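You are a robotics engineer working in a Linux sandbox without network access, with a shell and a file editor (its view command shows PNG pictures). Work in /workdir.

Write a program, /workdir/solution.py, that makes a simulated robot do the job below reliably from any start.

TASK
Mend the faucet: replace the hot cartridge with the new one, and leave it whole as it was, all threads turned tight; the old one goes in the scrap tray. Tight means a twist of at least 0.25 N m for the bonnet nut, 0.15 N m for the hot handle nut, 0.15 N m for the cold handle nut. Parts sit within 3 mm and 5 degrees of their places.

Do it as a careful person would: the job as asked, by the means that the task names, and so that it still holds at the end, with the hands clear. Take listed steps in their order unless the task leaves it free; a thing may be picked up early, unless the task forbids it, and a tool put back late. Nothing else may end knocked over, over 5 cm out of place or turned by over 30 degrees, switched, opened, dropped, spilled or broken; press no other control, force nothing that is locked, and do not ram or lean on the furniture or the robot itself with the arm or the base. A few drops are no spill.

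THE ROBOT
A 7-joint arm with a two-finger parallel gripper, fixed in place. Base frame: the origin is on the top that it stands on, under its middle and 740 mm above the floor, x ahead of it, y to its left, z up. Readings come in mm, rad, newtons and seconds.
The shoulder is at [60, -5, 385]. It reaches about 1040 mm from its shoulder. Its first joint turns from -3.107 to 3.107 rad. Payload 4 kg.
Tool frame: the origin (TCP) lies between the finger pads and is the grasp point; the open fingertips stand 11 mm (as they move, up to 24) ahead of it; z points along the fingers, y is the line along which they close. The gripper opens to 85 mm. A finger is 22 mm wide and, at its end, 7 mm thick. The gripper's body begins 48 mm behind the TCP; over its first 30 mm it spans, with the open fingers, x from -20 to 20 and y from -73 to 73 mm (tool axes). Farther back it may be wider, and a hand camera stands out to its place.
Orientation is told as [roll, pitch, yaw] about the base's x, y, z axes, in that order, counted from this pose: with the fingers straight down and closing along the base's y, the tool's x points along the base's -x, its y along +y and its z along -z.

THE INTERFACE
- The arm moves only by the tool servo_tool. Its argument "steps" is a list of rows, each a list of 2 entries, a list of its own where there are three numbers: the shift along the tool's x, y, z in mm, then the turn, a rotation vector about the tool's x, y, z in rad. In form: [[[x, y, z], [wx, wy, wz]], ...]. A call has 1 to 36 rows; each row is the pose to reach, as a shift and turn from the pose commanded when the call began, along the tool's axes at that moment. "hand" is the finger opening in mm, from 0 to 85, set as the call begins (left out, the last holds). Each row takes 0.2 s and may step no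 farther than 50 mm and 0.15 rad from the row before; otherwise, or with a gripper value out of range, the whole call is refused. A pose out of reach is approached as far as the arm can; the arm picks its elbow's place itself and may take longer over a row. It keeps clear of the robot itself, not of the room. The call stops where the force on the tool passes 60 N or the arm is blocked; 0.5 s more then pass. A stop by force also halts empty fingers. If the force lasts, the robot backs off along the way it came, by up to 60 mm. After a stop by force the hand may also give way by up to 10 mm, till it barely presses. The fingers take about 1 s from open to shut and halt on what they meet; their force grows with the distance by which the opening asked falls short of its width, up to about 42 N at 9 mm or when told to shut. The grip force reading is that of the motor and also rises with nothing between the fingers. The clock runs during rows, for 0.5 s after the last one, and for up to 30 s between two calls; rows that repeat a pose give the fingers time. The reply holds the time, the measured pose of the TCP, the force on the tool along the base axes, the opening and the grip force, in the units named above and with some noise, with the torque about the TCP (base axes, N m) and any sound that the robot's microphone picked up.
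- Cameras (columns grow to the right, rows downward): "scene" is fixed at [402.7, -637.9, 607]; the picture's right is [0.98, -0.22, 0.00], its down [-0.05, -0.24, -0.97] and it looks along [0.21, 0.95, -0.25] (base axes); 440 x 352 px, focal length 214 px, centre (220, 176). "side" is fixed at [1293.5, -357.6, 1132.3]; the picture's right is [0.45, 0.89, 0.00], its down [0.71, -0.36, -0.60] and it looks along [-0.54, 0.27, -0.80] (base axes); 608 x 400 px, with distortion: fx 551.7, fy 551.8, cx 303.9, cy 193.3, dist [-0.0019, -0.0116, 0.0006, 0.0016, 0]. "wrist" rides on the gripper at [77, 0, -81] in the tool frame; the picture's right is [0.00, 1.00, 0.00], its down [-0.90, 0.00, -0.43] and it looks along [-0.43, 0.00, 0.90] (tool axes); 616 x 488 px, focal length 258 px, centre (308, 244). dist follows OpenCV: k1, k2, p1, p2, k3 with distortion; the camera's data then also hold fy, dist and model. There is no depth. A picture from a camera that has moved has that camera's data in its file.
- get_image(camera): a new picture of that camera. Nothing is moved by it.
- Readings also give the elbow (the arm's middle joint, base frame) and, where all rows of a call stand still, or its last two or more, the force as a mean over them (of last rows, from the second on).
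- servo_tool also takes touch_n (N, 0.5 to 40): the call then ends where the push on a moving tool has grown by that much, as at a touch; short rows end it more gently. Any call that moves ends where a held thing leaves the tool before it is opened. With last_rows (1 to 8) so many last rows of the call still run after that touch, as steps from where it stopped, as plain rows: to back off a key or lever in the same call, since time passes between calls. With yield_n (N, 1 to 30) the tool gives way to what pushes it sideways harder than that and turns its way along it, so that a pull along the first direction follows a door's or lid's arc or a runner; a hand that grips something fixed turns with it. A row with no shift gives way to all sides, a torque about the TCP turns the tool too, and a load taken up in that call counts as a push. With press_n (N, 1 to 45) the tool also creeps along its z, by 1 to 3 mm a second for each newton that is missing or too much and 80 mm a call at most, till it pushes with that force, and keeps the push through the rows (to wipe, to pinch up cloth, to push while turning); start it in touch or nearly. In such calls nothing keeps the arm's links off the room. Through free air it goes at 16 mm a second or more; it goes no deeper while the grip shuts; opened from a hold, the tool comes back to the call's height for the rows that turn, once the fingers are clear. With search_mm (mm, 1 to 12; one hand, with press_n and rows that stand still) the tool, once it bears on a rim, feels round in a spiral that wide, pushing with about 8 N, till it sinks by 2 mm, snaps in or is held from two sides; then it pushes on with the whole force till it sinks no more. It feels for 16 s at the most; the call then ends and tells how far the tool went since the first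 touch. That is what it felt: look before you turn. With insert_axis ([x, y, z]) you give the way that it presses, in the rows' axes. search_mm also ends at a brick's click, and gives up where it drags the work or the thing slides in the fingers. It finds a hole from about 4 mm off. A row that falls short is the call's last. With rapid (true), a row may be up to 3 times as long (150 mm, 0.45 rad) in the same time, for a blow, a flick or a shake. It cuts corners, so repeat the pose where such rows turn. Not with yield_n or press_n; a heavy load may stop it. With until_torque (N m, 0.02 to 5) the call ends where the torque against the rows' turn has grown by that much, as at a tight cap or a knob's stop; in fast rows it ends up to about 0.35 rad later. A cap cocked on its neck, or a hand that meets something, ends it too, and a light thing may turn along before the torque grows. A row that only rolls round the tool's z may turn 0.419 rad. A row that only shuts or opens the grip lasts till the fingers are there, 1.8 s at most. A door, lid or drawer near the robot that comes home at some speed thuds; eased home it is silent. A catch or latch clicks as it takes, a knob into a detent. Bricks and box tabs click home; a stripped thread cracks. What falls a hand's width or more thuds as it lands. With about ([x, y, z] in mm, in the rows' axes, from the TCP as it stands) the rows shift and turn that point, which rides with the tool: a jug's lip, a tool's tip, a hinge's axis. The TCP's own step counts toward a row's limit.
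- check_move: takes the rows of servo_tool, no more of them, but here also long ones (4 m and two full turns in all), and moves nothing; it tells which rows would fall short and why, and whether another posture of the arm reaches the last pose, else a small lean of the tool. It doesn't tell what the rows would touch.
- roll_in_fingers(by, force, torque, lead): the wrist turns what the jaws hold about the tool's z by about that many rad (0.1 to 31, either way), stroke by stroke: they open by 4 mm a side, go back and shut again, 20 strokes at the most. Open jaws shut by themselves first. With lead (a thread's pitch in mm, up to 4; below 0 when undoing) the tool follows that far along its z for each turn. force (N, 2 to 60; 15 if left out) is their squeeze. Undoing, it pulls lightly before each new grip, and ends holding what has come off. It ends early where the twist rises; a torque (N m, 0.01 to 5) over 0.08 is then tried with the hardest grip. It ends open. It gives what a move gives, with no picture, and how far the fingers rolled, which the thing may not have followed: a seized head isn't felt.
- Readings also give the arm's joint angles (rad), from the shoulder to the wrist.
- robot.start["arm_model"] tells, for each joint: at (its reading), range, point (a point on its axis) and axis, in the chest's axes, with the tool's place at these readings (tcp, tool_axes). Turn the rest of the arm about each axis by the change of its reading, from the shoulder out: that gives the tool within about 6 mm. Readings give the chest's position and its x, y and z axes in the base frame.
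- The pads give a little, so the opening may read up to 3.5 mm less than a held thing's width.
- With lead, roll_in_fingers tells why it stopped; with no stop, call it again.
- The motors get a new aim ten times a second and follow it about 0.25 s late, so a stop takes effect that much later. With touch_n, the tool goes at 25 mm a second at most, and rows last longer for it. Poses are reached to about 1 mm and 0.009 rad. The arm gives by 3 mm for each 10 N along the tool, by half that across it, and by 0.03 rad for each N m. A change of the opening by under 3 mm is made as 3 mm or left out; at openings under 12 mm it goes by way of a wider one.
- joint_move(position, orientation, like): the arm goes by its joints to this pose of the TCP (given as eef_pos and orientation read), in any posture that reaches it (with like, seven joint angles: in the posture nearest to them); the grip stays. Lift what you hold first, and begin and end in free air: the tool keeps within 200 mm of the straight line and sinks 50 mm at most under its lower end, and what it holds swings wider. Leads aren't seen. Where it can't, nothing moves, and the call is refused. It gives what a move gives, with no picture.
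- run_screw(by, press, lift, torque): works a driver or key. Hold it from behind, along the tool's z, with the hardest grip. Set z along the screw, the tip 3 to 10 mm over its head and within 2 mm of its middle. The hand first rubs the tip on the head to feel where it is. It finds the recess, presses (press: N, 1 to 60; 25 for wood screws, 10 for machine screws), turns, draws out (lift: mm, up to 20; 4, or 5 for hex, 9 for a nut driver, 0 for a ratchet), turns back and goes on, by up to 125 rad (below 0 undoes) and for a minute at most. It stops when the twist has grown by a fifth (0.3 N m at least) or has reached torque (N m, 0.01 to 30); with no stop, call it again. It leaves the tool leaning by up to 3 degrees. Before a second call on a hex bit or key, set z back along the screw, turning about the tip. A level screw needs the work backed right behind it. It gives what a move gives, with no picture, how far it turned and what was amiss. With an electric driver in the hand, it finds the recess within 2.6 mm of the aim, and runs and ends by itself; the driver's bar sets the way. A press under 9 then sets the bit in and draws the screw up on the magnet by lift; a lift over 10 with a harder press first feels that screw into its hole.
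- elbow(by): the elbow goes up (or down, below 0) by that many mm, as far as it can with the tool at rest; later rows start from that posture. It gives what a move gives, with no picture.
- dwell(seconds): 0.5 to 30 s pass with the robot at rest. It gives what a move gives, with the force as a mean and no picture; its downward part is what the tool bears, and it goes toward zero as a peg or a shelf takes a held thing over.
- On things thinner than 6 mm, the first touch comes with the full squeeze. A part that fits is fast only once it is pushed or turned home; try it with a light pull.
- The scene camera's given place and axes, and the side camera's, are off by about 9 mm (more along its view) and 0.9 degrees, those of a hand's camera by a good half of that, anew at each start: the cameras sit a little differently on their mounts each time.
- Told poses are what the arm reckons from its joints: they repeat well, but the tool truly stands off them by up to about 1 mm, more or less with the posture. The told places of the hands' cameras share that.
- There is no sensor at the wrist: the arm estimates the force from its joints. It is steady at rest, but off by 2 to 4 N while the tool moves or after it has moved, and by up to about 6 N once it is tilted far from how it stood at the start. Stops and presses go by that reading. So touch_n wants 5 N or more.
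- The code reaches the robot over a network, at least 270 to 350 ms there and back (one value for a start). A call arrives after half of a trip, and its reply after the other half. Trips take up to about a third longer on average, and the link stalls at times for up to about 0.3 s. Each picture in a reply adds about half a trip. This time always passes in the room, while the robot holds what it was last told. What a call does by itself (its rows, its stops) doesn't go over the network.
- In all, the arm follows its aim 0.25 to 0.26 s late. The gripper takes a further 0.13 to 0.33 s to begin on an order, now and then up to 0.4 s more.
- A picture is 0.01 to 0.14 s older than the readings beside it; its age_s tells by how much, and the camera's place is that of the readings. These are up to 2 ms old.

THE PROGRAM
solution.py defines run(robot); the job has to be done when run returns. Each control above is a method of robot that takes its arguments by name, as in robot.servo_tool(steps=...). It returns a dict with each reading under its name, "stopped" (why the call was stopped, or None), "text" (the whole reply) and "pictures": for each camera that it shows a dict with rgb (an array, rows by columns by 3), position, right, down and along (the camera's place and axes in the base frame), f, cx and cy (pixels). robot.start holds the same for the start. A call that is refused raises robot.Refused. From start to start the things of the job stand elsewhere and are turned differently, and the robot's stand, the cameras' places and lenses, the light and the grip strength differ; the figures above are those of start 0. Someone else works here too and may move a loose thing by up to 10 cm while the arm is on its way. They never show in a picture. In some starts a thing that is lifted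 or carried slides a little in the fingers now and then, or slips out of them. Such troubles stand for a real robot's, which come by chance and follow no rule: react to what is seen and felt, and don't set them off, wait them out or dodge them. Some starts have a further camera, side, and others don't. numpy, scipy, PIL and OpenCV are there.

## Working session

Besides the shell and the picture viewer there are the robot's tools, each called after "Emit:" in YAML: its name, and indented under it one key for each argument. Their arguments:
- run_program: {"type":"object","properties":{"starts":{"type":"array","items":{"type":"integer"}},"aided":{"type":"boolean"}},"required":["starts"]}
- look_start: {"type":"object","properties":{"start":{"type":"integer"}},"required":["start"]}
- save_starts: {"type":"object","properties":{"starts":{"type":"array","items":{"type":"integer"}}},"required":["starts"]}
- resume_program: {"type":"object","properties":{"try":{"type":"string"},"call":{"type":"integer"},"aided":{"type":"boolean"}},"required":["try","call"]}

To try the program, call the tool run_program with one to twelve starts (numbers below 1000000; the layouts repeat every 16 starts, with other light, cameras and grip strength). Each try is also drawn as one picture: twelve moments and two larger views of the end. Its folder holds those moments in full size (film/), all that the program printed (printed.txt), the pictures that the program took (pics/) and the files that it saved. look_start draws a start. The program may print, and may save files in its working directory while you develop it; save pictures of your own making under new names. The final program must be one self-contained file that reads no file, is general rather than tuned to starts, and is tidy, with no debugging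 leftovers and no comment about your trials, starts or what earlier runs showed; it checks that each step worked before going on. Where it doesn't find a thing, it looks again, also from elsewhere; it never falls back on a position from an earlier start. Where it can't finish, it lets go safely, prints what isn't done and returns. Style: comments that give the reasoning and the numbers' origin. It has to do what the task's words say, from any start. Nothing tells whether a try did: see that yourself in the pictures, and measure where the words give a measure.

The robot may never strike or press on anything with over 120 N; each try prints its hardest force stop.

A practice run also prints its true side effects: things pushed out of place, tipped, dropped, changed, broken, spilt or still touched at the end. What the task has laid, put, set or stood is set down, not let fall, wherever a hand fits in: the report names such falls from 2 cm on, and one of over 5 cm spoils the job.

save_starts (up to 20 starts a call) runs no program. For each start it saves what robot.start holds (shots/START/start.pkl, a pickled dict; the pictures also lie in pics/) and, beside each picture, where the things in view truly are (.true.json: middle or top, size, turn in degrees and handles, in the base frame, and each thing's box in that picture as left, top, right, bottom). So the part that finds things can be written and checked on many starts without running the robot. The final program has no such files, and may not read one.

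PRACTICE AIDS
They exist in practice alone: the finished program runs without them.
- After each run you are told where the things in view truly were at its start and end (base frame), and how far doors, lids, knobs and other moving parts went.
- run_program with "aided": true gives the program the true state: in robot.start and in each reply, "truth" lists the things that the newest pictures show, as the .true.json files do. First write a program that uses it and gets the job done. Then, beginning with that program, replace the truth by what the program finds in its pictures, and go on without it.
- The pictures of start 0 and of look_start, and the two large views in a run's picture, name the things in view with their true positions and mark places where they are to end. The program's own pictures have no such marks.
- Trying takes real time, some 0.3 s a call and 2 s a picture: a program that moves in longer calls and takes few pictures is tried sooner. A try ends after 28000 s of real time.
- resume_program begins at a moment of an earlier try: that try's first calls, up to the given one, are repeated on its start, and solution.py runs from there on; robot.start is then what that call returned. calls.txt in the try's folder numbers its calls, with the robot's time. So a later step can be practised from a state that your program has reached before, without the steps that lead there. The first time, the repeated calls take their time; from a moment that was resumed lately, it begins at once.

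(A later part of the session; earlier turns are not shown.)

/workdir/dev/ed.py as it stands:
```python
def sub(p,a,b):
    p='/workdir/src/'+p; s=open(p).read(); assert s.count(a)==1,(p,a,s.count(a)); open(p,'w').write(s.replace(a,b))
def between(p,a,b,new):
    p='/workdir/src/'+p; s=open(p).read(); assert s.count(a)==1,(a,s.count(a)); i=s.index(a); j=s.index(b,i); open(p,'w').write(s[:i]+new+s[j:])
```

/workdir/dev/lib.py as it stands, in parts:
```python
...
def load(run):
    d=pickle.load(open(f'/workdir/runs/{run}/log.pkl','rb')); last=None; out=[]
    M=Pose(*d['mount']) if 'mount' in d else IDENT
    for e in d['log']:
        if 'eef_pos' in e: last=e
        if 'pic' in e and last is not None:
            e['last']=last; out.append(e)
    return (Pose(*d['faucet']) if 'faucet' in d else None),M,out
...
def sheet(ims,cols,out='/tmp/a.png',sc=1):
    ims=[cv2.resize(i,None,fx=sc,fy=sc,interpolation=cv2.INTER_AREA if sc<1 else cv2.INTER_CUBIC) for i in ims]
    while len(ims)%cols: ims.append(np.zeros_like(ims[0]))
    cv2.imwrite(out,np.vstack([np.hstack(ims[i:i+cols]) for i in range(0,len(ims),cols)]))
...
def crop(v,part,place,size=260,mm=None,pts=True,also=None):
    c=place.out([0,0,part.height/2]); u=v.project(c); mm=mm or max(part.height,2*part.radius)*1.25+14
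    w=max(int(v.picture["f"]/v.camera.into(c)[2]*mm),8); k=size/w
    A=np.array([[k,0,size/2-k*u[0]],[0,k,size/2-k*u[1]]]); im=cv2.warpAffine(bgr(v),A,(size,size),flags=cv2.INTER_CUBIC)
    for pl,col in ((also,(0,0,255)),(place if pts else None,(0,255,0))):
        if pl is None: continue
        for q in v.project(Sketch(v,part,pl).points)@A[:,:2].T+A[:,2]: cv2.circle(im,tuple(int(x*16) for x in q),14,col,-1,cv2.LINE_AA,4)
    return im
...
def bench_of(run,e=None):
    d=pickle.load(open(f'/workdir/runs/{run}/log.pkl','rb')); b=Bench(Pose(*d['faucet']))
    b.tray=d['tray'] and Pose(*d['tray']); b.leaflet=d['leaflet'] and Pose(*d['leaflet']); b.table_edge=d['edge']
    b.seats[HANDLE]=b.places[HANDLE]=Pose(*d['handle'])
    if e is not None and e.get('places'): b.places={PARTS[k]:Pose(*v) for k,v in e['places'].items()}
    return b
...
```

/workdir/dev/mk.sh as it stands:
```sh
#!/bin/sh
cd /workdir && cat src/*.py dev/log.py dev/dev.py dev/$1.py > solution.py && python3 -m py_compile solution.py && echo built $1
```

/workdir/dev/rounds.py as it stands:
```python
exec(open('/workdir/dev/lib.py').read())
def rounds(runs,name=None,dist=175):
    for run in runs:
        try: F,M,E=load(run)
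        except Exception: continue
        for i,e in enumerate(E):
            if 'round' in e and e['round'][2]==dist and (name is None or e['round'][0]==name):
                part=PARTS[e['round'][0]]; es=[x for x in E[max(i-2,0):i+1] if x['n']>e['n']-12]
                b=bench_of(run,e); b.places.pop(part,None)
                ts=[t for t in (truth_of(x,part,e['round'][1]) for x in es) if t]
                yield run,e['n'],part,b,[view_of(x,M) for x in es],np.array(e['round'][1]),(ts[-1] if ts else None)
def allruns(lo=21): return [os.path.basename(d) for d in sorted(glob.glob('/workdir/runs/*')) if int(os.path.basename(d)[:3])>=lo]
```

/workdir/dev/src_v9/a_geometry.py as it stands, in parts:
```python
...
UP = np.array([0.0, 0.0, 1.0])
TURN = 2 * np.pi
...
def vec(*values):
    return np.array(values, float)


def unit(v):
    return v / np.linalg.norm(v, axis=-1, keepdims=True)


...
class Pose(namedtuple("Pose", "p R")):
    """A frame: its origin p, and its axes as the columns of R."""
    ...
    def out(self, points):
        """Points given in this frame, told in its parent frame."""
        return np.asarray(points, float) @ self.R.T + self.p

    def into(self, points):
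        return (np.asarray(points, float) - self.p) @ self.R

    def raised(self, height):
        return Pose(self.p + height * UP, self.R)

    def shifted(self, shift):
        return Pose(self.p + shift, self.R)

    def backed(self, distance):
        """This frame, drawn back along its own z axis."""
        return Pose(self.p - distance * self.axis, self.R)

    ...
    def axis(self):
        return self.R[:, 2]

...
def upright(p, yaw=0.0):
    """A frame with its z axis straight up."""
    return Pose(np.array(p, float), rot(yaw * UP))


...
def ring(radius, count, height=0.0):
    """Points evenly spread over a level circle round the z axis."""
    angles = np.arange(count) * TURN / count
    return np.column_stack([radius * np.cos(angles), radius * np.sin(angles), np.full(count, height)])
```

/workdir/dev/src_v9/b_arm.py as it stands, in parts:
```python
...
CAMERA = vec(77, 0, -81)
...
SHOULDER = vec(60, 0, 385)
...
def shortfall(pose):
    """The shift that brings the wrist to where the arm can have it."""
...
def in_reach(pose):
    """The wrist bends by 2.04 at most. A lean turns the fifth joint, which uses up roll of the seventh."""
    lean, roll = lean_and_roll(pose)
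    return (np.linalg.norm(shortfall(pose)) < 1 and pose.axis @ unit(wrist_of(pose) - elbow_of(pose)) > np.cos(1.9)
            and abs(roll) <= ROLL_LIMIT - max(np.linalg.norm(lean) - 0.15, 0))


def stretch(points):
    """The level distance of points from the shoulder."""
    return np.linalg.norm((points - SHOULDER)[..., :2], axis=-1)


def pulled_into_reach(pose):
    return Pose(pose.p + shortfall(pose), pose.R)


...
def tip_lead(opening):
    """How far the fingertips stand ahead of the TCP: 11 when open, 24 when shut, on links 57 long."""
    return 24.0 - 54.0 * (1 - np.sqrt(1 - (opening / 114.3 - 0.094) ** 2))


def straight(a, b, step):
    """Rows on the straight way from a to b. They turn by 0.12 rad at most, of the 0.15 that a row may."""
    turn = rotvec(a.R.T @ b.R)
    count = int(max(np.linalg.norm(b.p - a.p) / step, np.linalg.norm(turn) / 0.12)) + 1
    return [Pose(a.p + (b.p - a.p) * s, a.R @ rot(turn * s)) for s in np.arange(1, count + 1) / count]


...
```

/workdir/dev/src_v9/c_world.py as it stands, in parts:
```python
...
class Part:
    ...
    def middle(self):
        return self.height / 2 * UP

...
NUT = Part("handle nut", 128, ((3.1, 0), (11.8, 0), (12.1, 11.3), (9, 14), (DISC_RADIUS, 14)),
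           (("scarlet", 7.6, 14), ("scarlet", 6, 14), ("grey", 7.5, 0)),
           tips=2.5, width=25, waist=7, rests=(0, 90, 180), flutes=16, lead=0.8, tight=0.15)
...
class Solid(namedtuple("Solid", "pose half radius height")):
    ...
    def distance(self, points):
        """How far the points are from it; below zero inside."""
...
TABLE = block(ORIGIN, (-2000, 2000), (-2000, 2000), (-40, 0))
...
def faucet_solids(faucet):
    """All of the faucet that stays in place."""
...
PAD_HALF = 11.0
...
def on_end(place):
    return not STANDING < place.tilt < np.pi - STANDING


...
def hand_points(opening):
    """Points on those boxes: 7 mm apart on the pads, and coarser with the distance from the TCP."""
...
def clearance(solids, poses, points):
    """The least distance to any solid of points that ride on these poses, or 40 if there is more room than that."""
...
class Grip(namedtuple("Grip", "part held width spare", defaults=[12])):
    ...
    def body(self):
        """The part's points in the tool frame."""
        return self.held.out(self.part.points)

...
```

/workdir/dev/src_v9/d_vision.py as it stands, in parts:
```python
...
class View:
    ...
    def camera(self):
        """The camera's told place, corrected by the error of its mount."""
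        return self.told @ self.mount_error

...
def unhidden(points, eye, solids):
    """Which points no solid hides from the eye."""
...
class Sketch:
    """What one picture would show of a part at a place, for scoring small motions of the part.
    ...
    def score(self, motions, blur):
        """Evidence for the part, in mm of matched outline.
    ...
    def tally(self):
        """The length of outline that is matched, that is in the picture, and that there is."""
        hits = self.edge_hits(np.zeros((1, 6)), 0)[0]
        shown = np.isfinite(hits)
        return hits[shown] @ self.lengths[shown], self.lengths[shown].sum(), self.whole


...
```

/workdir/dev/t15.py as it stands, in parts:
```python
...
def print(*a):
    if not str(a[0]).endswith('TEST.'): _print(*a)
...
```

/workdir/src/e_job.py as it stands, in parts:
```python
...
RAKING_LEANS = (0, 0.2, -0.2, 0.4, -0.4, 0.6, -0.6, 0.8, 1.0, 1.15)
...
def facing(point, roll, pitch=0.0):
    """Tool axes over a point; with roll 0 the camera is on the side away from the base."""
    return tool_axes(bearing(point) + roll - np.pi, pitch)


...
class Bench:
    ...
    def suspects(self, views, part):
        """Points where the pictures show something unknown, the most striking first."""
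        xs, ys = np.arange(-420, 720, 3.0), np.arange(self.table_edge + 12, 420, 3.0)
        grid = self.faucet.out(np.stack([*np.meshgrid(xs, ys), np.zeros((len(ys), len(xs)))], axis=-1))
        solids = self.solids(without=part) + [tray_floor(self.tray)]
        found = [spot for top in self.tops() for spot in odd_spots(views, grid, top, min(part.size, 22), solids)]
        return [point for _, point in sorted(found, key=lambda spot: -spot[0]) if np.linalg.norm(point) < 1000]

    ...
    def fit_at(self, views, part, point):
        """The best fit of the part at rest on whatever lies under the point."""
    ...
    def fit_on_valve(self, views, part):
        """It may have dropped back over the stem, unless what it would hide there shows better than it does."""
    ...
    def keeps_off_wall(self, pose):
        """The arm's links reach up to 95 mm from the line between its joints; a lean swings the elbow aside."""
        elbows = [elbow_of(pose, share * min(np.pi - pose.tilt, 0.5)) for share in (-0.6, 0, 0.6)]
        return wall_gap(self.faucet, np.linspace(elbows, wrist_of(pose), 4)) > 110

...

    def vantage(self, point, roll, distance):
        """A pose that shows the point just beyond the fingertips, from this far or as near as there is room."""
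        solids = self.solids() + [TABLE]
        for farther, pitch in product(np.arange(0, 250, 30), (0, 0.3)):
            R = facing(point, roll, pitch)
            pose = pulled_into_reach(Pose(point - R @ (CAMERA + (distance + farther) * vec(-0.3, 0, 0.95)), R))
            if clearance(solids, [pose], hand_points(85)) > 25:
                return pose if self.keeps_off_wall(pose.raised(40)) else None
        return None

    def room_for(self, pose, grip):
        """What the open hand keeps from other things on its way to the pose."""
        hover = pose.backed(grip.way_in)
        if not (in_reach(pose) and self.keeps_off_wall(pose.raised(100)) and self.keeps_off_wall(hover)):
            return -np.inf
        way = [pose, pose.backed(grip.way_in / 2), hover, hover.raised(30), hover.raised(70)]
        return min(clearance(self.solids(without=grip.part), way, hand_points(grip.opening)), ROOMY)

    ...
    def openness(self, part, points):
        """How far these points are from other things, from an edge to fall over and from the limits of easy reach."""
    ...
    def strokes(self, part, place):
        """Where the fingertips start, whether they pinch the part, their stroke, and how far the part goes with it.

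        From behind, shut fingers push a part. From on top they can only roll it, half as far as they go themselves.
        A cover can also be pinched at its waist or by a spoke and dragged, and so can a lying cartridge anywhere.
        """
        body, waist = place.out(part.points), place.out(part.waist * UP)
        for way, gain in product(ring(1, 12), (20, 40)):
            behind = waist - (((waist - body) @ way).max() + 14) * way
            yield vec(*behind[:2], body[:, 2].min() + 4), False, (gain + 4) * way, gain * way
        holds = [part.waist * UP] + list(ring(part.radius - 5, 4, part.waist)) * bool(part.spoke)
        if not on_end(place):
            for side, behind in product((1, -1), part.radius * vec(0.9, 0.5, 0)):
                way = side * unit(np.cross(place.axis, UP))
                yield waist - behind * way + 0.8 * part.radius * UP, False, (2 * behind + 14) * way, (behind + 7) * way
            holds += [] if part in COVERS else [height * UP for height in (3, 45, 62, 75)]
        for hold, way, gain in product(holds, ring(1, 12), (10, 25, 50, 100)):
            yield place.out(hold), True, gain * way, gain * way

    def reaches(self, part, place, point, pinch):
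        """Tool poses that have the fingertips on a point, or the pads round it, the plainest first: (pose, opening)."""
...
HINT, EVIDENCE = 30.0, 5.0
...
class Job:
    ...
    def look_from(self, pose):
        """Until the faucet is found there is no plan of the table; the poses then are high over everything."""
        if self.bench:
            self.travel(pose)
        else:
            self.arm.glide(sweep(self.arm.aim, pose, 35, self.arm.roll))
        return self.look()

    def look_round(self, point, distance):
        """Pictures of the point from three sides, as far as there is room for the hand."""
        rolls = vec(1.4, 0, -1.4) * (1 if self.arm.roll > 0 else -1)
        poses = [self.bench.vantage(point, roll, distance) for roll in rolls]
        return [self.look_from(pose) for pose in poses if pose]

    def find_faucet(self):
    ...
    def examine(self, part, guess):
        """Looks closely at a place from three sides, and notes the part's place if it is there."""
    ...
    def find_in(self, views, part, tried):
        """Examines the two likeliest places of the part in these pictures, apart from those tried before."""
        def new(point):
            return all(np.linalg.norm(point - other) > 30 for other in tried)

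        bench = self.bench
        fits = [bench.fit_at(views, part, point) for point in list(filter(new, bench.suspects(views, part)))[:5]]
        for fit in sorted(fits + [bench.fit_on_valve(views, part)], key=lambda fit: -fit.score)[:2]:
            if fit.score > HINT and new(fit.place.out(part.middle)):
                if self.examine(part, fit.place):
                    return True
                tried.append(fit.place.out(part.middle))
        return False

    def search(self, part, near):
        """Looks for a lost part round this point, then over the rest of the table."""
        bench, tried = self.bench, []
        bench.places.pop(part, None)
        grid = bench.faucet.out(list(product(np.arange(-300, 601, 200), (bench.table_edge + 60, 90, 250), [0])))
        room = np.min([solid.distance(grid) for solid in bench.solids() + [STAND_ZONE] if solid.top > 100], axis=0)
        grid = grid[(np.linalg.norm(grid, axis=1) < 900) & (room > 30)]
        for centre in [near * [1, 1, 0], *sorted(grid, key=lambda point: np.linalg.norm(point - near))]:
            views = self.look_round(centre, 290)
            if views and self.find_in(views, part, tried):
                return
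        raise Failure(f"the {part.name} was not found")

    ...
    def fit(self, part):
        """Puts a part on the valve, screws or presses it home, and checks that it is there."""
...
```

View /tmp/a.png

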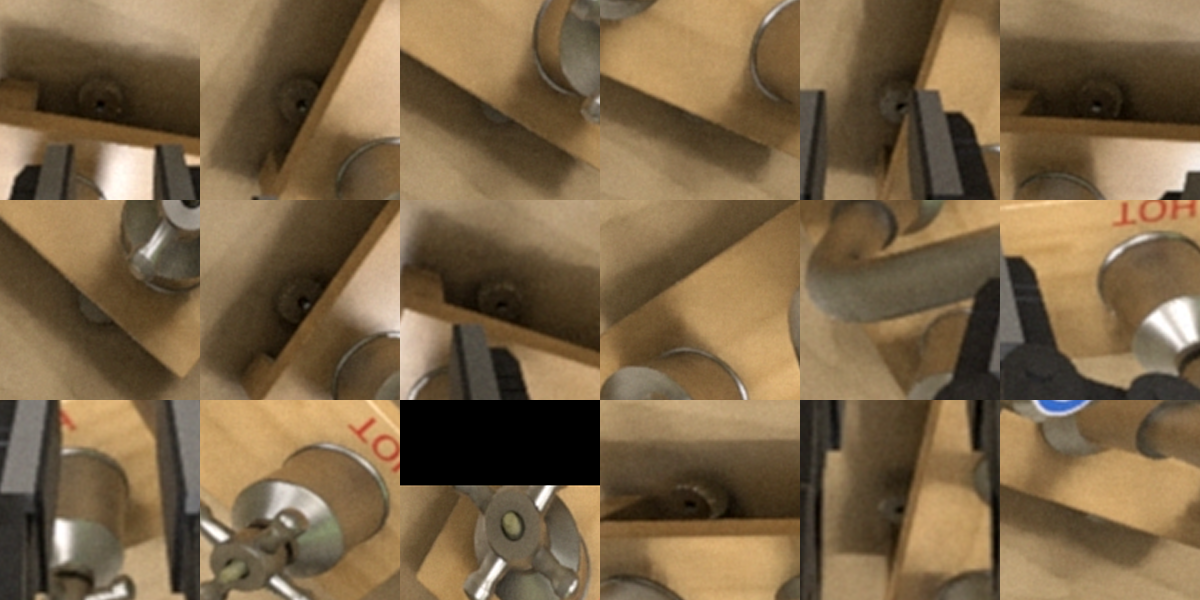

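```bash
cd /workdir && cat > /tmp/q.py <<'EOF'
exec(open('/workdir/dev/rounds.py').read())
ims=[]
for d in (290,175):
 for run,n,part,b,views,pt,t in rounds(['070_start222'],'old cartridge',d):
    T=b.faucet.out([102,59,11])
    print(d,n,np.round(b.faucet.into(pt)),t and (np.round(b.faucet.into(t['centre'])),t['tilt']),[np.round(b.faucet.into(v.camera.p)).tolist() for v in views])
    print('   ',[np.round(b.faucet.into(s)).tolist() for s in b.suspects(views,part)[:6]])
    f=b.fit_at(views,part,T); print('   fit',f.place and np.round(b.faucet.into(f.place.out(part.middle))),np.round(f[1:],2))
    for v in views: ims.append(crop(v,part,upright(T-[0,0,39]),200,160,pts=False))
sheet(ims,6)
print({p.name:np.round(b.faucet.into(x.p)) for p,x in b.places.items()}, b.faucet.into(b.leaflet.p), b.faucet.into(SHOULDER))
EOF
python3 /tmp/q.py
```

```text
290 323 [214.  73.   0.] (array([102.,  59.,  11.]), 90) [[227.0, -13.0, 277.0], [302.0, 71.0, 277.0], [232.0, 159.0, 277.0]]
    [[117.0, 60.0, 22.0], [27.0, -18.0, 75.0], [0.0, -147.0, 22.0], [99.0, -147.0, 22.0], [141.0, 51.0, 75.0], [42.0, -147.0, 22.0]]
   fit [83. 43. 11.] [17.11  0.21  0.42]
290 329 [300.  90.   0.] (array([102.,  59.,  11.]), 90) [[315.0, 176.0, 277.0], [388.0, 89.0, 277.0], [314.0, 3.0, 277.0]]
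    [[120.0, 63.0, 22.0], [96.0, -147.0, 22.0], [159.0, 51.0, 75.0], [219.0, -27.0, 75.0], [270.0, 327.0, 22.0], [240.0, -147.0, 22.0]]
   fit [104.  53.  11.] [27.94  0.21  0.41]
290 335 [100.  90.   0.] (array([102.,  59.,  11.]), 90) [[116.0, 4.0, 277.0], [187.0, 92.0, 277.0], [114.0, 176.0, 277.0]]
    [[105.0, 57.0, 22.0], [-99.0, -147.0, 22.0], [15.0, -27.0, 75.0], [-51.0, -147.0, 22.0], [111.0, 51.0, 75.0], [192.0, -39.0, 75.0]]
   fit [104.  55.  11.] [39.66  0.23  0.53]
290 353 [300. -99.   0.] (array([102.,  59.,  11.]), 90) [[340.0, -20.0, 277.0], [384.0, -124.0, 277.0], [289.0, -185.0, 277.0]]
    [[84.0, 51.0, 75.0], [216.0, -39.0, 75.0], [39.0, -36.0, 75.0], [204.0, 348.0, 22.0], [111.0, 75.0, 22.0], [222.0, 168.0, 22.0]]
   fit [94. 47. 11.] [25.93  0.37  0.32]
290 370 [300. 250.   0.] (array([102.,  59.,  11.]), 90) [[336.0, 169.0, 277.0], [394.0, 273.0, 305.0], [304.0, 252.0, 290.0]]
    [[123.0, 66.0, 22.0], [189.0, 204.0, 22.0], [213.0, -129.0, 22.0], [303.0, -132.0, 22.0], [270.0, 342.0, 22.0], [240.0, -51.0, 75.0]]
   fit [105.  54.  11.] [68.86  0.28  0.67]
290 377 [100. -99.   0.] (array([102.,  59.,  11.]), 90) [[147.0, -24.0, 278.0], [190.0, -136.0, 306.0], [80.0, -184.0, 277.0]]
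    [[12.0, -42.0, 75.0], [198.0, -39.0, 75.0], [-39.0, 51.0, 75.0], [111.0, 42.0, 75.0], [99.0, 78.0, 22.0], [-189.0, 108.0, 22.0]]
   fit [110.  92.  39.] [8.75 0.25 0.28]
175 341 [21.  4. 93.] (array([102.,  59.,  11.]), 90) [[42.0, 53.0, 261.0], [72.0, -8.0, 260.0], [17.0, -50.0, 260.0]]
    [[3.0, -30.0, 75.0], [93.0, 69.0, 22.0], [84.0, 51.0, 75.0], [-159.0, -147.0, 22.0], [-54.0, -147.0, 22.0], [-15.0, -147.0, 22.0]]
   fit [108.  46.  11.] [1.33 0.17 0.36]
175 347 [104.  55.  11.] (array([102.,  59.,  11.]), 90) [[109.0, -7.0, 207.0], [193.0, 49.0, 293.0], [121.0, 123.0, 236.0]]
    [[-102.0, -147.0, 22.0], [108.0, 57.0, 22.0], [15.0, -27.0, 75.0], [114.0, 51.0, 75.0], [177.0, -147.0, 22.0], [99.0, -147.0, 22.0]]
   fit [104.  55.  11.] [29.44  0.21  0.46]
175 359 [212. 203.  11.] (array([102.,  59.,  11.]), 90) [[245.0, 119.0, 292.0], [216.0, 199.0, 306.0], [217.0, 205.0, 217.0]]
    [[117.0, 57.0, 22.0], [246.0, 51.0, 75.0], [105.0, -147.0, 22.0], [-180.0, 129.0, 22.0], [255.0, 339.0, 22.0], [33.0, 51.0, 75.0]]
   fit [122.  31.  11.] [30.1   0.51  0.12]
175 364 [185. 310.  11.] (array([102.,  59.,  11.]), 90) [[217.0, 205.0, 217.0], [189.0, 313.0, 396.0], [253.0, 206.0, 406.0]]
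    [[114.0, 60.0, 22.0], [246.0, 51.0, 75.0], [-192.0, 135.0, 22.0], [18.0, -24.0, 75.0], [258.0, 345.0, 22.0], [-27.0, 66.0, 22.0]]
   fit [110.  74.  33.] [44.    0.29  0.94]
{'new cartridge': array([390., -96.,   0.]), 'handle nut': array([-85., 148.,   0.]), 'cross handle': array([  6., 147.,  -0.]), 'trim bell': array([-237.,  132.,   24.]), 'bonnet nut': array([-113.,  209.,    0.])} [  6. 230.   0.] [-338.86288728   60.23577852  385.        ]
```

View /tmp/a.png

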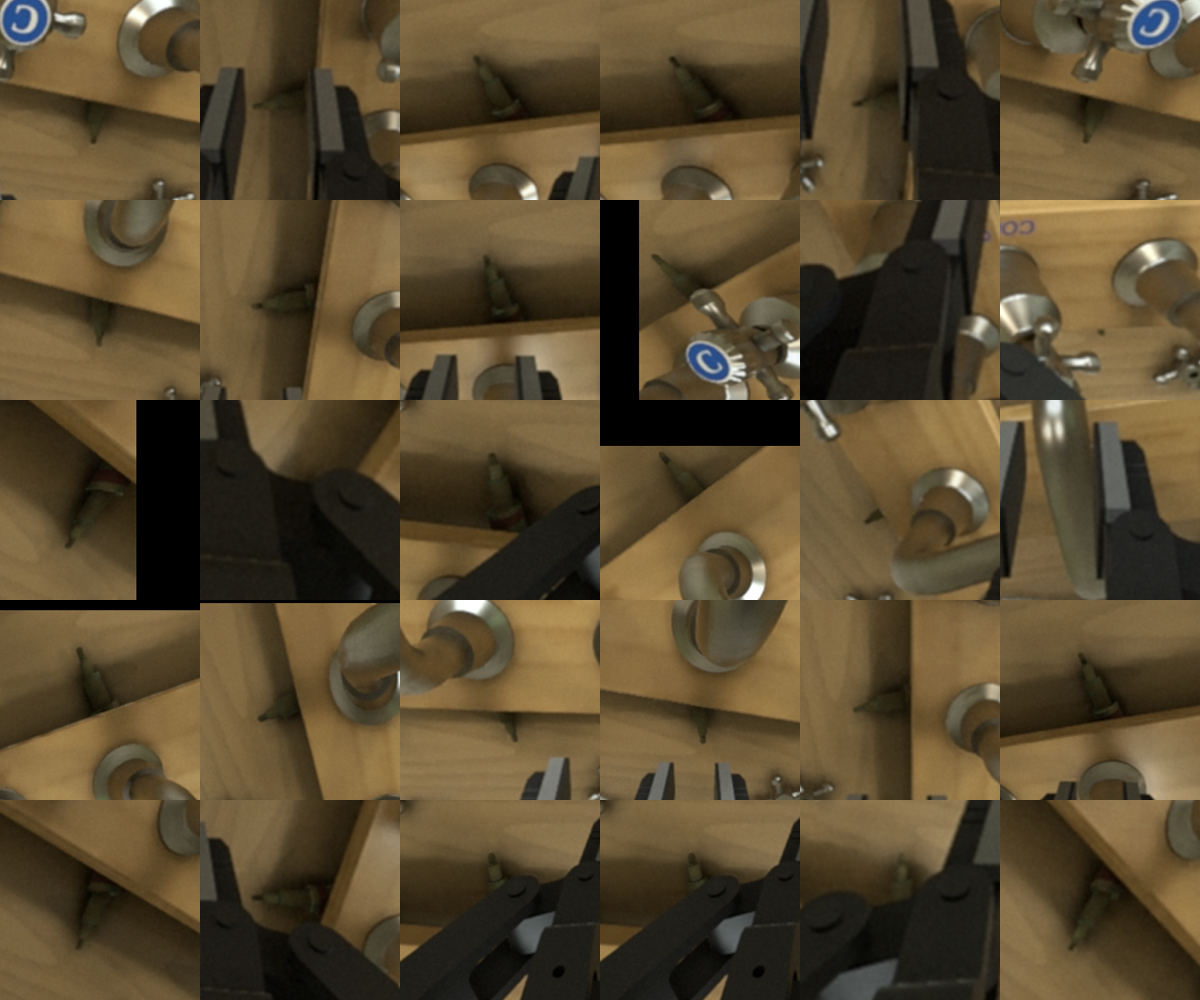

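```bash
cd /workdir && cat > /tmp/e1.py <<'EOF'
exec(open('dev/ed.py').read())
between('e_job.py','''    def vantage(self, point, roll, distance):''','''    def room_for(self, pose, grip):''','''    def vantage(self, point, R, distance):
        """A pose with the axes R that shows the point just beyond the fingertips, this near if there is room."""
        solids = self.solids() + [TABLE]
        for farther in np.arange(0, 250, 30):
            pose = pulled_into_reach(Pose(point - R @ (CAMERA + (distance + farther) * vec(-0.3, 0, 0.95)), R))
            if clearance(solids, [pose], hand_points(85)) > 25:
                return pose if in_reach(pose) and self.keeps_off_wall(pose.raised(40)) else None
        return None

    def vantages(self, point, distance):
        """Poses that show the point from three sides, far apart unless the faucet hides it from some."""
        probes, options = point + ring(12, 12), []
        for roll, pitch in product(0.7 * np.arange(-3, 4), (0, 0.3, -0.35)):
            pose = self.vantage(point, facing(point, roll, pitch), distance)
            if pose:
                shown = unhidden(probes, pose.out(CAMERA), faucet_solids(self.faucet)).mean()
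                farther = abs(np.linalg.norm(pose.out(CAMERA) - point) - distance)
                options.append((farther / 600 + abs(pitch) / 8 + 0.25 * (round(roll / 0.7) % 2) - shown, roll, pose))
        chosen = {}
        for _, roll, pose in sorted(options, key=lambda option: option[0]):
            chosen.setdefault(roll, pose)
        return [chosen[roll] for roll in sorted(islice(chosen, 3))]

''')
sub('e_job.py','''        rolls = vec(1.4, 0, -1.4) * (1 if self.arm.roll > 0 else -1)
        poses = [self.bench.vantage(point, roll, distance) for roll in rolls]
        return [self.look_from(pose) for pose in poses if pose]
''','''        poses = self.bench.vantages(point, distance)
        return [self.look_from(pose) for pose in (poses[::-1] if self.arm.roll > 0 else poses)]
''')
between('e_job.py','''        """Examines the two likeliest places of the part in these pictures''','''    def search(self, part, near):''','''        """Examines the likeliest places of the part in these pictures, apart from those tried before."""
        def new(point):
            return all(np.linalg.norm(point - other) > 30 for other in tried)

        bench = self.bench
        points = list(filter(new, bench.suspects(views, part)))[:5]
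        fits = [bench.fit_at(views, part, point) for point in points] + [bench.fit_on_valve(views, part)]
        guesses = [fit.place for fit in sorted(fits, key=lambda fit: -fit.score)[:2] if fit.score > HINT]
        # In the deck's shadow a part is too faint to be told from afar, so the most striking spot gets a look too.
        for guess in guesses + [upright(point - part.middle) for point in points[:1]]:
            if new(guess.out(part.middle)):
                if self.examine(part, guess):
                    return True
                tried.append(guess.out(part.middle))
        return False

''')
EOF
python3 /tmp/e1.py; grep -n "" runs/070_start218/printed.txt | head; grep -n "" runs/070_start222/printed.txt | tail -8;  python3 dev/mkresume.py 070_start218 78 1 1
```

```text
1:  96 EXAMINE NO handle nut off [9.0, 88.0, -53.0] t 180 vs 0 0.21 57
2:  127 EXAMINE NO handle nut off [-3.0, -5.0, -5.0] t 180 vs 90 0.12 -30
3:   78 search handle nut from [10, 105, 180] at None calls 49 [13. 49.  7.]
4:Stopped: search budget. Not done: taking off the handle nut, taking off the cross handle, taking off the trim bell, taking off the bonnet nut, scrapping the old cartridge, fitting the new cartridge, fitting the bonnet nut, fitting the trim bell, fitting the cross handle, fitting the handle nut, checking the cold handle nut.
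5:calls 129 cpu 70
3:   237 search bonnet nut from [-3, 19, 180] at ([0, 0, 84], 0) calls 12 
4:  341 EXAMINE NO old cartridge off [113.0, 43.0, -74.0] t 90 vs 90 0.14 -56
5:  347 EXAMINE NO old cartridge off [-7.0, 24.0, -15.0] t 90 vs 66 0.25 29
6:  359 EXAMINE NO old cartridge off [-116.0, -151.0, -0.0] t 90 vs 90 0.27 33
7:  364 EXAMINE NO old cartridge off [-85.0, -259.0, -16.0] t 90 vs 64 0.18 2
8:   317 search old cartridge from [215, 73, 210] at None calls 60 None
9:Stopped: search budget. Not done: scrapping the old cartridge, fitting the new cartridge, fitting the bonnet nut, fitting the trim bell, fitting the cross handle, fitting the handle nut, checking the cold handle nut.
10:calls 379 cpu 152
built t16
['cross handle', 'trim bell', 'bonnet nut', 'old cartridge', 'new cartridge']
```

Emit:
resume_program:
  try: "070_start218"
  call: 78
  aided: true

```text
start 218: the program ran to its end; ended at 232 s after 14 calls; force stops 0; side effects: none; picture: runs/072_start218/film.png
truly, at the start (base frame, mm): new cartridge middle [583.0, -102.0, 40.0], turned -109.0 degrees; trim bell middle [299.0, -10.0, 83.0], turned 0.0 degrees; cross handle middle [299.0, -10.0, 121.0], turned 0.0 degrees; trim bell middle [501.0, -10.0, 83.0], turned 0.0 degrees; cross handle middle [501.0, -10.0, 121.0], turned 0.0 degrees; hot handle nut middle [299.0, -10.0, 135.0], turned 0.0 degrees; cold handle nut middle [501.0, -10.0, 135.0], turned 0.0 degrees; scrap tray inside top [684.0, 165.0, 4.0], turned 36.0 degrees
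truly, at the end (base frame, mm): new cartridge middle [583.0, -102.0, 40.0], turned -109.0 degrees; trim bell middle [299.0, -10.0, 83.0], turned 0.0 degrees; cross handle middle [299.0, -10.0, 121.0], turned 0.0 degrees; trim bell middle [501.0, -10.0, 83.0], turned 0.0 degrees; cross handle middle [501.0, -10.0, 121.0], turned 0.0 degrees; hot handle nut middle [312.0, 39.0, 7.0], turned -65.0 degrees; cold handle nut middle [501.0, -10.0, 135.0], turned 0.0 degrees; hot cartridge middle [299.0, -10.0, 95.0], turned 0.0 degrees; scrap tray inside top [684.0, 165.0, 4.0], turned 36.0 degrees; leaflet middle [323.0, 346.0, 133.0], turned -2.0 degrees
  12 examine handle nut off [1.0, 2.0, 2.0] t 180 vs 179 0.32 83
The faucet is mended.
calls 14 cpu 8
```

```bash
cd /workdir && python3 dev/mkresume.py 070_start218 78 10 1
```

```text
built t16
['cross handle', 'trim bell', 'bonnet nut', 'old cartridge', 'new cartridge']
```

Emit:
resume_program:
  try: "070_start218"
  call: 78
  aided: true

```text
start 218: the program ran to its end; ended at 254 s after 20 calls; force stops 0; side effects: none; picture: runs/073_start218/film.png
truly, at the start (base frame, mm): new cartridge middle [583.0, -102.0, 40.0], turned -109.0 degrees; trim bell middle [299.0, -10.0, 83.0], turned 0.0 degrees; cross handle middle [299.0, -10.0, 121.0], turned 0.0 degrees; trim bell middle [501.0, -10.0, 83.0], turned 0.0 degrees; cross handle middle [501.0, -10.0, 121.0], turned 0.0 degrees; hot handle nut middle [299.0, -10.0, 135.0], turned 0.0 degrees; cold handle nut middle [501.0, -10.0, 135.0], turned 0.0 degrees; scrap tray inside top [684.0, 165.0, 4.0], turned 36.0 degrees
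truly, at the end (base frame, mm): new cartridge middle [583.0, -102.0, 40.0], turned -109.0 degrees; trim bell middle [299.0, -10.0, 83.0], turned 0.0 degrees; cross handle middle [299.0, -10.0, 121.0], turned 0.0 degrees; trim bell middle [501.0, -10.0, 83.0], turned 0.0 degrees; cross handle middle [501.0, -10.0, 121.0], turned 0.0 degrees; hot handle nut middle [312.0, 39.0, 7.0], turned -65.0 degrees; cold handle nut middle [501.0, -10.0, 135.0], turned 0.0 degrees; scrap tray inside top [684.0, 165.0, 4.0], turned 36.0 degrees; leaflet middle [323.0, 346.0, 133.0], turned -2.0 degrees
  12 examine handle nut off [1.0, 1.0, -0.0] t 180 vs 180 0.30 73
  18 examine handle nut off [-0.0, 1.0, -0.0] t 180 vs 180 0.29 64
  18 make room handle nut [13.0, 48.0, 7.0]
Stopped: the hand cannot get at the handle nut. Not done: fitting the handle nut.
calls 20 cpu 21
```

```bash
cd /workdir && python3 dev/mkresume.py 070_start222 317 5 1
```

```text
built t16
['new cartridge', 'handle nut', 'cross handle', 'trim bell', 'bonnet nut']
```

Emit:
resume_program:
  try: "070_start222"
  call: 317
  aided: true

```text
start 222: the program ran to its end; ended at 1391 s after 189 calls; force stops 0; side effects: faucet worn cartridge was dropped, not set down; picture: runs/074_start222/film.png
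truly, at the start (base frame, mm): new cartridge middle [789.0, -155.0, 40.0], turned -132.0 degrees; trim bell middle [399.0, -60.0, 83.0], turned 0.0 degrees; cross handle middle [399.0, -60.0, 121.0], turned 0.0 degrees; trim bell middle [601.0, -60.0, 83.0], turned 0.0 degrees; cross handle middle [601.0, -60.0, 121.0], turned 0.0 degrees; hot handle nut middle [399.0, -60.0, 135.0], turned 0.0 degrees; cold handle nut middle [601.0, -60.0, 135.0], turned 0.0 degrees; scrap tray inside top [793.0, 104.0, 4.0], turned -22.0 degrees
truly, at the end (base frame, mm): new cartridge middle [789.0, -155.0, 40.0], turned -132.0 degrees; trim bell middle [177.0, 49.0, 24.0], turned -145.0 degrees; cross handle middle [404.0, 87.0, 7.0], turned 31.0 degrees; trim bell middle [601.0, -60.0, 83.0], turned 0.0 degrees; cross handle middle [601.0, -60.0, 121.0], turned 0.0 degrees; bonnet nut middle [285.0, 149.0, 15.0], turned -26.0 degrees; hot handle nut middle [314.0, 88.0, 7.0], turned -110.0 degrees; cold handle nut middle [601.0, -60.0, 135.0], turned 0.0 degrees; hot cartridge middle [501.0, -1.0, 11.0], turned -167.0 degrees; scrap tray inside top [793.0, 104.0, 4.0], turned -22.0 degrees; leaflet middle [440.0, 269.0, 133.0], turned -18.0 degrees; scrap tray middle [793.0, 104.0, 14.0], turned -22.0 degrees
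  12 examine old cartridge off [-0.0, -1.0, -0.0] t 90 vs 90 0.35 170
  18 EXAMINE NO old cartridge off [-0.0, -1.0, -0.0] t 90 vs 90 0.31 88
  30 EXAMINE NO old cartridge off [76.0, 68.0, -55.0] t 90 vs 106 0.15 -40
  36 EXAMINE NO old cartridge off [-0.0, -2.0, -0.0] t 90 vs 90 0.32 106
  49 EXAMINE NO old cartridge [306.0, -227.0, 11.0] t 90 0.08 -112
  62 EXAMINE NO old cartridge off [-353.0, -122.0, -28.0] t 90 vs 45 0.15 -43
  69 EXAMINE NO old cartridge [383.0, -81.0, 85.0] t 90 0.13 -60
  82 EXAMINE NO old cartridge [464.0, -237.0, 11.0] t 90 0.11 -71
  95 EXAMINE NO old cartridge [166.0, -212.0, 11.0] t 90 0.10 -92
  108 EXAMINE NO old cartridge off [-84.0, -112.0, 0.0] t 90 vs 92 0.02 -97
  114 EXAMINE NO old cartridge off [53.0, -3.0, -66.0] t 90 vs 124 0.12 -72
  127 EXAMINE NO old cartridge off [294.0, -256.0, -6.0] t 90 vs 81 0.05 -69
  135 EXAMINE NO old cartridge [614.0, -104.0, 10.0] t 100 0.22 10
  142 EXAMINE NO old cartridge off [108.0, 33.0, -61.0] t 90 vs 116 0.14 -47
  155 EXAMINE NO old cartridge off [7.0, 33.0, -54.0] t 90 vs 88 0.07 -87
  161 EXAMINE NO old cartridge [581.0, -211.0, 39.0] t 0 0.07 -104
  173 EXAMINE NO old cartridge off [-151.0, -264.0, -0.0] t 90 vs 90 0.13 -59
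  180 EXAMINE NO old cartridge [676.0, -227.0, 11.0] t 90 0.09 -96
  187 EXAMINE NO old cartridge off [-0.0, -1.0, -0.0] t 90 vs 90 0.31 88
Stopped: search budget. Not done: scrapping the old cartridge.
calls 189 cpu 177
```

```bash
cd /workdir && cat > /tmp/q.py <<'EOF'
exec(open('/workdir/dev/rounds.py').read())
run='073_start218'; F,M,E=load(run); b=bench_of(run,E[-1]); part=NUT
place=Pose(*[n for e in E for n in e.get('notes',[])][-1][2]); b.places[part]=place
print(F.into(place.out(part.middle)),place.tilt,F.into(b.leaflet.p),b.leaflet.yaw)
w=place.out([part.waist*UP])
opts=list(b.strokes(part,place)); g=b.openness(part,w+[o[3] for o in opts])-b.openness(part,w); print(b.openness(part,w))
for i in np.argsort(-g)[:14]:
    p,pinch,s,gain=opts[i]; R=list(b.reaches(part,place,p,pinch))
    print(round(g[i],1),pinch,np.round(gain),len(R),round(clearance(b.solids(part),straight(place,place.shifted(gain),5),part.points),1))
p=w[0]; solids=b.solids(part); body=place.out(part.points)
corner = vec(*p[:2], max(p[2] - 12, body[:, 2].min() + 3))
for aside,lean,roll in product((0,8,-8),RAKING_LEANS,np.arange(-9,10)*TURN/24):
    R=facing(p,roll,lean); tips = corner + aside * unit(R[:, 0] * [1, 1, 0]) + PAD_HALF * np.sign(lean) * R[:, 0]
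    pose = Pose(tips - tip_lead(0) * R[:, 2], R)
    x, y, z = pose.into(np.vstack([p, body])).T
    c=clearance(solids,[pose],hand_points(32))
    if c>0: print(aside,lean,round(roll,2),np.round([x[0],z[0],c],1),in_reach(pose),np.round(shortfall(pose)),b.keeps_off_wall(pose.backed(40).raised(60)))
EOF
python3 /tmp/q.py | awk 'NR<18 || NR%4==0' | head -70
```

```text
[13.2939692  47.96838735  7.        ] 3.141592653589793 [ 22.99999995 258.99999905   0.        ] -0.010212535514993798
[-2.03161265]
86.6 True [50. 87.  0.] 0 20.0
50.0 True [87. 50.  0.] 0 20.0
49.5 True [  0. 100.   0.] 0 20.0
43.3 True [25. 43.  0.] 0 20.0
34.6 False [20. 35.  0.] 0 20.0
29.1 True [ 0. 50.  0.] 0 20.0
26.0 False [ 0. 40.  0.] 0 20.0
25.0 True [43. 25.  0.] 0 20.0
22.0 True [ 0. 25.  0.] 0 20.0
21.7 True [13. 22.  0.] 0 20.0
20.0 False [35. 20.  0.] 0 20.0
20.0 False [ 0. 20.  0.] 0 20.0
17.3 False [10. 17.  0.] 0 20.0
12.5 True [22. 12.  0.] 0 20.0
-8 0.8 -1.83 [-2.6 26.7  3.1] False [0. 0. 0.] True
```

```bash
cd /workdir && cat >> /tmp/q.py <<'EOF'
print('---')
for aside,lean,roll in product((0,8),(-0.2,-0.3,-0.4,-0.5,-0.6),(1.3,1.57)):
    R=facing(p,roll,lean); tips = corner + aside * unit(R[:, 0] * [1, 1, 0]) + PAD_HALF * np.sign(lean) * R[:, 0]
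    pose = Pose(tips - tip_lead(0) * R[:, 2], R)
    x, y, z = pose.into(np.vstack([p, body])).T
    P=pose.out(hand_points(32)); D=np.array([s.distance(P) for s in solids]); i,j=np.unravel_index(D.argmin(),D.shape)
    print(aside,lean,round(roll,2),np.round([x[0],z[0],D.min()],1),i,np.round(hand_points(32)[j]),np.round(F.into(P[j])),in_reach(pose),np.round(shortfall(pose)))
EOF
python3 /tmp/q.py | sed -n '/---/,$p'
```

```text
---
0 -0.2 1.3 [10.2 19.8 -9.1] 5 [-14.  16. -13.] [27. 29. 44.] True [0. 0. 0.]
0 -0.2 1.57 [10.2 19.8 -9.1] 5 [-14.  16. -13.] [32. 33. 44.] True [0. 0. 0.]
0 -0.3 1.3 [ 9.8 19.9 -9.4] 5 [ -7.  16. -13.] [28. 40. 43.] True [0. 0. 0.]
0 -0.3 1.57 [ 9.8 19.9 -9.4] 5 [ -7. -36. -13.] [-21.  36.  43.] True [0. 0. 0.]
0 -0.4 1.3 [ 9.4 20.1 -8.7] 5 [ -7.  36. -13.] [49. 41. 44.] True [0. 0. 0.]
0 -0.4 1.57 [ 9.4 20.1 -9.2] 5 [ -7. -36. -13.] [-22.  40.  44.] True [0. 0. 0.]
0 -0.5 1.3 [ 9.1 20.3 -7.9] 5 [-14.  16.  -7.] [28. 39. 42.] True [0. 0. 0.]
0 -0.5 1.57 [ 9.1 20.3 -7.9] 5 [-14. -36.  -7.] [-21.  35.  42.] True [-0.  0.  0.]
0 -0.6 1.3 [ 8.7 20.5 -8.5] 5 [-14.  29.  -7.] [42. 41. 42.] True [ 0. -0.  0.]
0 -0.6 1.57 [ 8.7 20.5 -8.5] 5 [-14. -36.  -7.] [-22.  39.  42.] True [0. 0. 0.]
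8 -0.2 1.3 [ 2.4 21.4 -9.1] 5 [-14.  16. -13.] [28. 37. 44.] True [0. 0. 0.]
8 -0.2 1.57 [ 2.4 21.4 -9.1] 5 [-14. -36. -13.] [-21.  34.  44.] True [0. 0. 0.]
8 -0.3 1.3 [ 2.2 22.3 -7.5] 5 [-14.  16. -13.] [29. 41. 45.] True [0. 0. 0.]
8 -0.3 1.57 [ 2.2 22.3 -7.5] 5 [-14. -36. -13.] [-22.  38.  45.] True [0. 0. 0.]
8 -0.4 1.3 [ 2.1 23.2 -7. ] 5 [-14.  23.  -7.] [35. 42. 41.] True [0. 0. 0.]
8 -0.4 1.57 [ 2.1 23.2 -7. ] 5 [-14. -36.  -7.] [-22.  40.  41.] True [0. 0. 0.]
8 -0.5 1.3 [ 2.1 24.1 -5.6] 5 [-14.  36.  -7.] [49. 44. 42.] True [0. 0. 0.]
8 -0.5 1.57 [ 2.1 24.1 -6.6] 5 [-14. -36.  -7.] [-22.  43.  42.] True [0. 0. 0.]
8 -0.6 1.3 [ 2.1 25.  -1.7] 5 [-14.  36.  -7.] [50. 48. 42.] True [0. 0. 0.]
8 -0.6 1.57 [ 2.1 25.  -2.7] 5 [-14. -36.  -7.] [-23.  47.  42.] True [0. 0. 0.]
```

```bash
cd /workdir && cat > /tmp/e1.py <<'EOF'
exec(open('dev/ed.py').read())
sub('e_job.py','''        A cover can also be pinched at its waist or by a spoke and dragged, and so can a lying cartridge anywhere.
''','''        A cover can also be dragged by its waist, its upper rim or a spoke, and a lying cartridge by any stretch.
''')
sub('e_job.py','''        holds = [part.waist * UP] + list(ring(part.radius - 5, 4, part.waist)) * bool(part.spoke)
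        if not on_end(place):
''','''        holds = [part.waist * UP] + list(ring(part.radius - 5, 4, part.waist)) * bool(part.spoke)
        if on_end(place):
            # The pads' friction still holds a round part at 0.4 of its radius from the middle.
            holds += list(ring(0.4 * part.radius, 12, part.waist * (1 + 0.8 * place.axis[2]))) * (not part.spoke)
        else:
''')
EOF
python3 /tmp/e1.py; python3 dev/mkresume.py 070_start218 78 10 1
cat > /tmp/q.py <<'EOF'
exec(open('/workdir/dev/rounds.py').read())
ims=[]
for run,n,part,b,views,pt,t in rounds(['074_start222'],'old cartridge',175):
    if n not in (12,18,36,187): continue
    f=b.fit_at(views,part,pt); print(n,[np.round(b.faucet.into(v.camera.p)).tolist() for v in views],np.round(f[1:],2),[np.round([Sketch(v,part,f.place,b.solids()).score(np.zeros((1,6)),0)[0],*Sketch(v,part,f.place,b.solids()).tally()]).tolist() for v in views])
    for v in views: ims+=[crop(v,part,f.place,200,110,pts=k) for k in (0,1)]
sheet(ims,6)
EOF
python3 /tmp/q.py
```

```text
built t16
['cross handle', 'trim bell', 'bonnet nut', 'old cartridge', 'new cartridge']
12 [[55.0, 149.0, 151.0], [132.0, 175.0, 174.0], [233.0, 152.0, 221.0]] [170.34   0.35   0.86] [[74.0, 117.0, 301.0, 338.0], [69.0, 113.0, 297.0, 335.0], [28.0, 71.0, 264.0, 325.0]]
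18 [[128.0, 183.0, 174.0], [191.0, 55.0, 293.0], [99.0, 58.0, 217.0]] [87.74  0.31  0.68] [[60.0, 105.0, 297.0, 333.0], [1.0, 31.0, 149.0, 275.0], [27.0, 53.0, 171.0, 298.0]]
36 [[98.0, 63.0, 216.0], [104.0, 60.0, 276.0], [124.0, 169.0, 179.0]] [105.61   0.32   0.69] [[21.0, 48.0, 176.0, 299.0], [9.0, 41.0, 176.0, 295.0], [76.0, 115.0, 294.0, 337.0]]
187 [[151.0, 183.0, 185.0], [288.0, 55.0, 232.0], [122.0, 58.0, 198.0]] [87.51  0.31  0.67] [[58.0, 103.0, 302.0, 339.0], [16.0, 47.0, 154.0, 292.0], [14.0, 40.0, 153.0, 277.0]]
```

View /tmp/a.png

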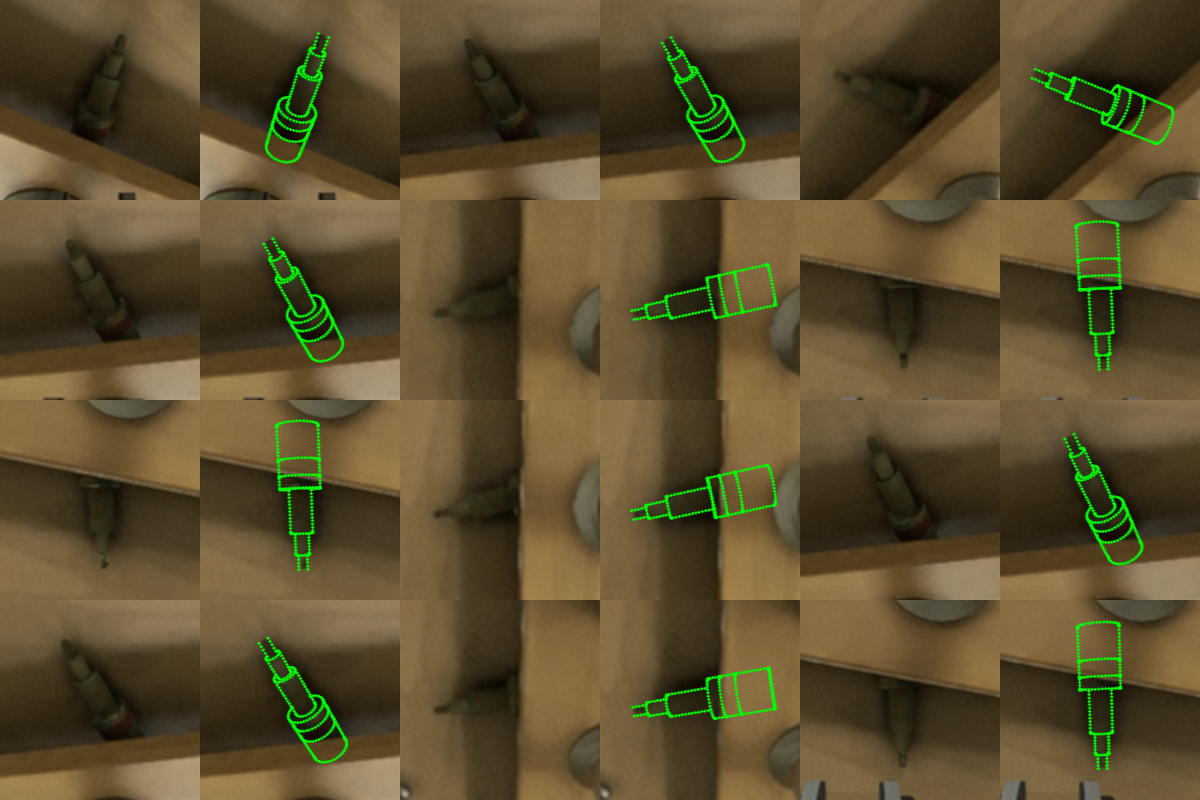

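Emit:
resume_program:
  try: "070_start218"
  call: 78
  aided: true

```text
start 218: the program ran to its end; ended at 295 s after 33 calls; force stops 0; side effects: none; picture: runs/075_start218/film.png
truly, at the start (base frame, mm): new cartridge middle [583.0, -102.0, 40.0], turned -109.0 degrees; trim bell middle [299.0, -10.0, 83.0], turned 0.0 degrees; cross handle middle [299.0, -10.0, 121.0], turned 0.0 degrees; trim bell middle [501.0, -10.0, 83.0], turned 0.0 degrees; cross handle middle [501.0, -10.0, 121.0], turned 0.0 degrees; hot handle nut middle [299.0, -10.0, 135.0], turned 0.0 degrees; cold handle nut middle [501.0, -10.0, 135.0], turned 0.0 degrees; scrap tray inside top [684.0, 165.0, 4.0], turned 36.0 degrees
truly, at the end (base frame, mm): new cartridge middle [583.0, -102.0, 40.0], turned -109.0 degrees; trim bell middle [299.0, -10.0, 83.0], turned 0.0 degrees; cross handle middle [299.0, -10.0, 121.0], turned 0.0 degrees; trim bell middle [501.0, -10.0, 83.0], turned 0.0 degrees; cross handle middle [501.0, -10.0, 121.0], turned 0.0 degrees; hot handle nut middle [312.0, 39.0, 7.0], turned -65.0 degrees; cold handle nut middle [501.0, -10.0, 135.0], turned 0.0 degrees; hot cartridge middle [299.0, -10.0, 95.0], turned 0.0 degrees; scrap tray inside top [684.0, 165.0, 4.0], turned 36.0 degrees; leaflet middle [323.0, 346.0, 133.0], turned -2.0 degrees
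  12 examine handle nut off [0.0, 1.0, 2.0] t 180 vs 177 0.29 66
  18 EXAMINE NO handle nut off [0.0, 1.0, -0.0] t 180 vs 180 0.28 59
  31 examine handle nut off [-0.0, 3.0, 0.0] t 180 vs 0 0.31 74
  31 make room handle nut [13.0, 46.0, 7.0]
Stopped: the hand cannot get at the handle nut. Not done: fitting the handle nut.
calls 33 cpu 30
```

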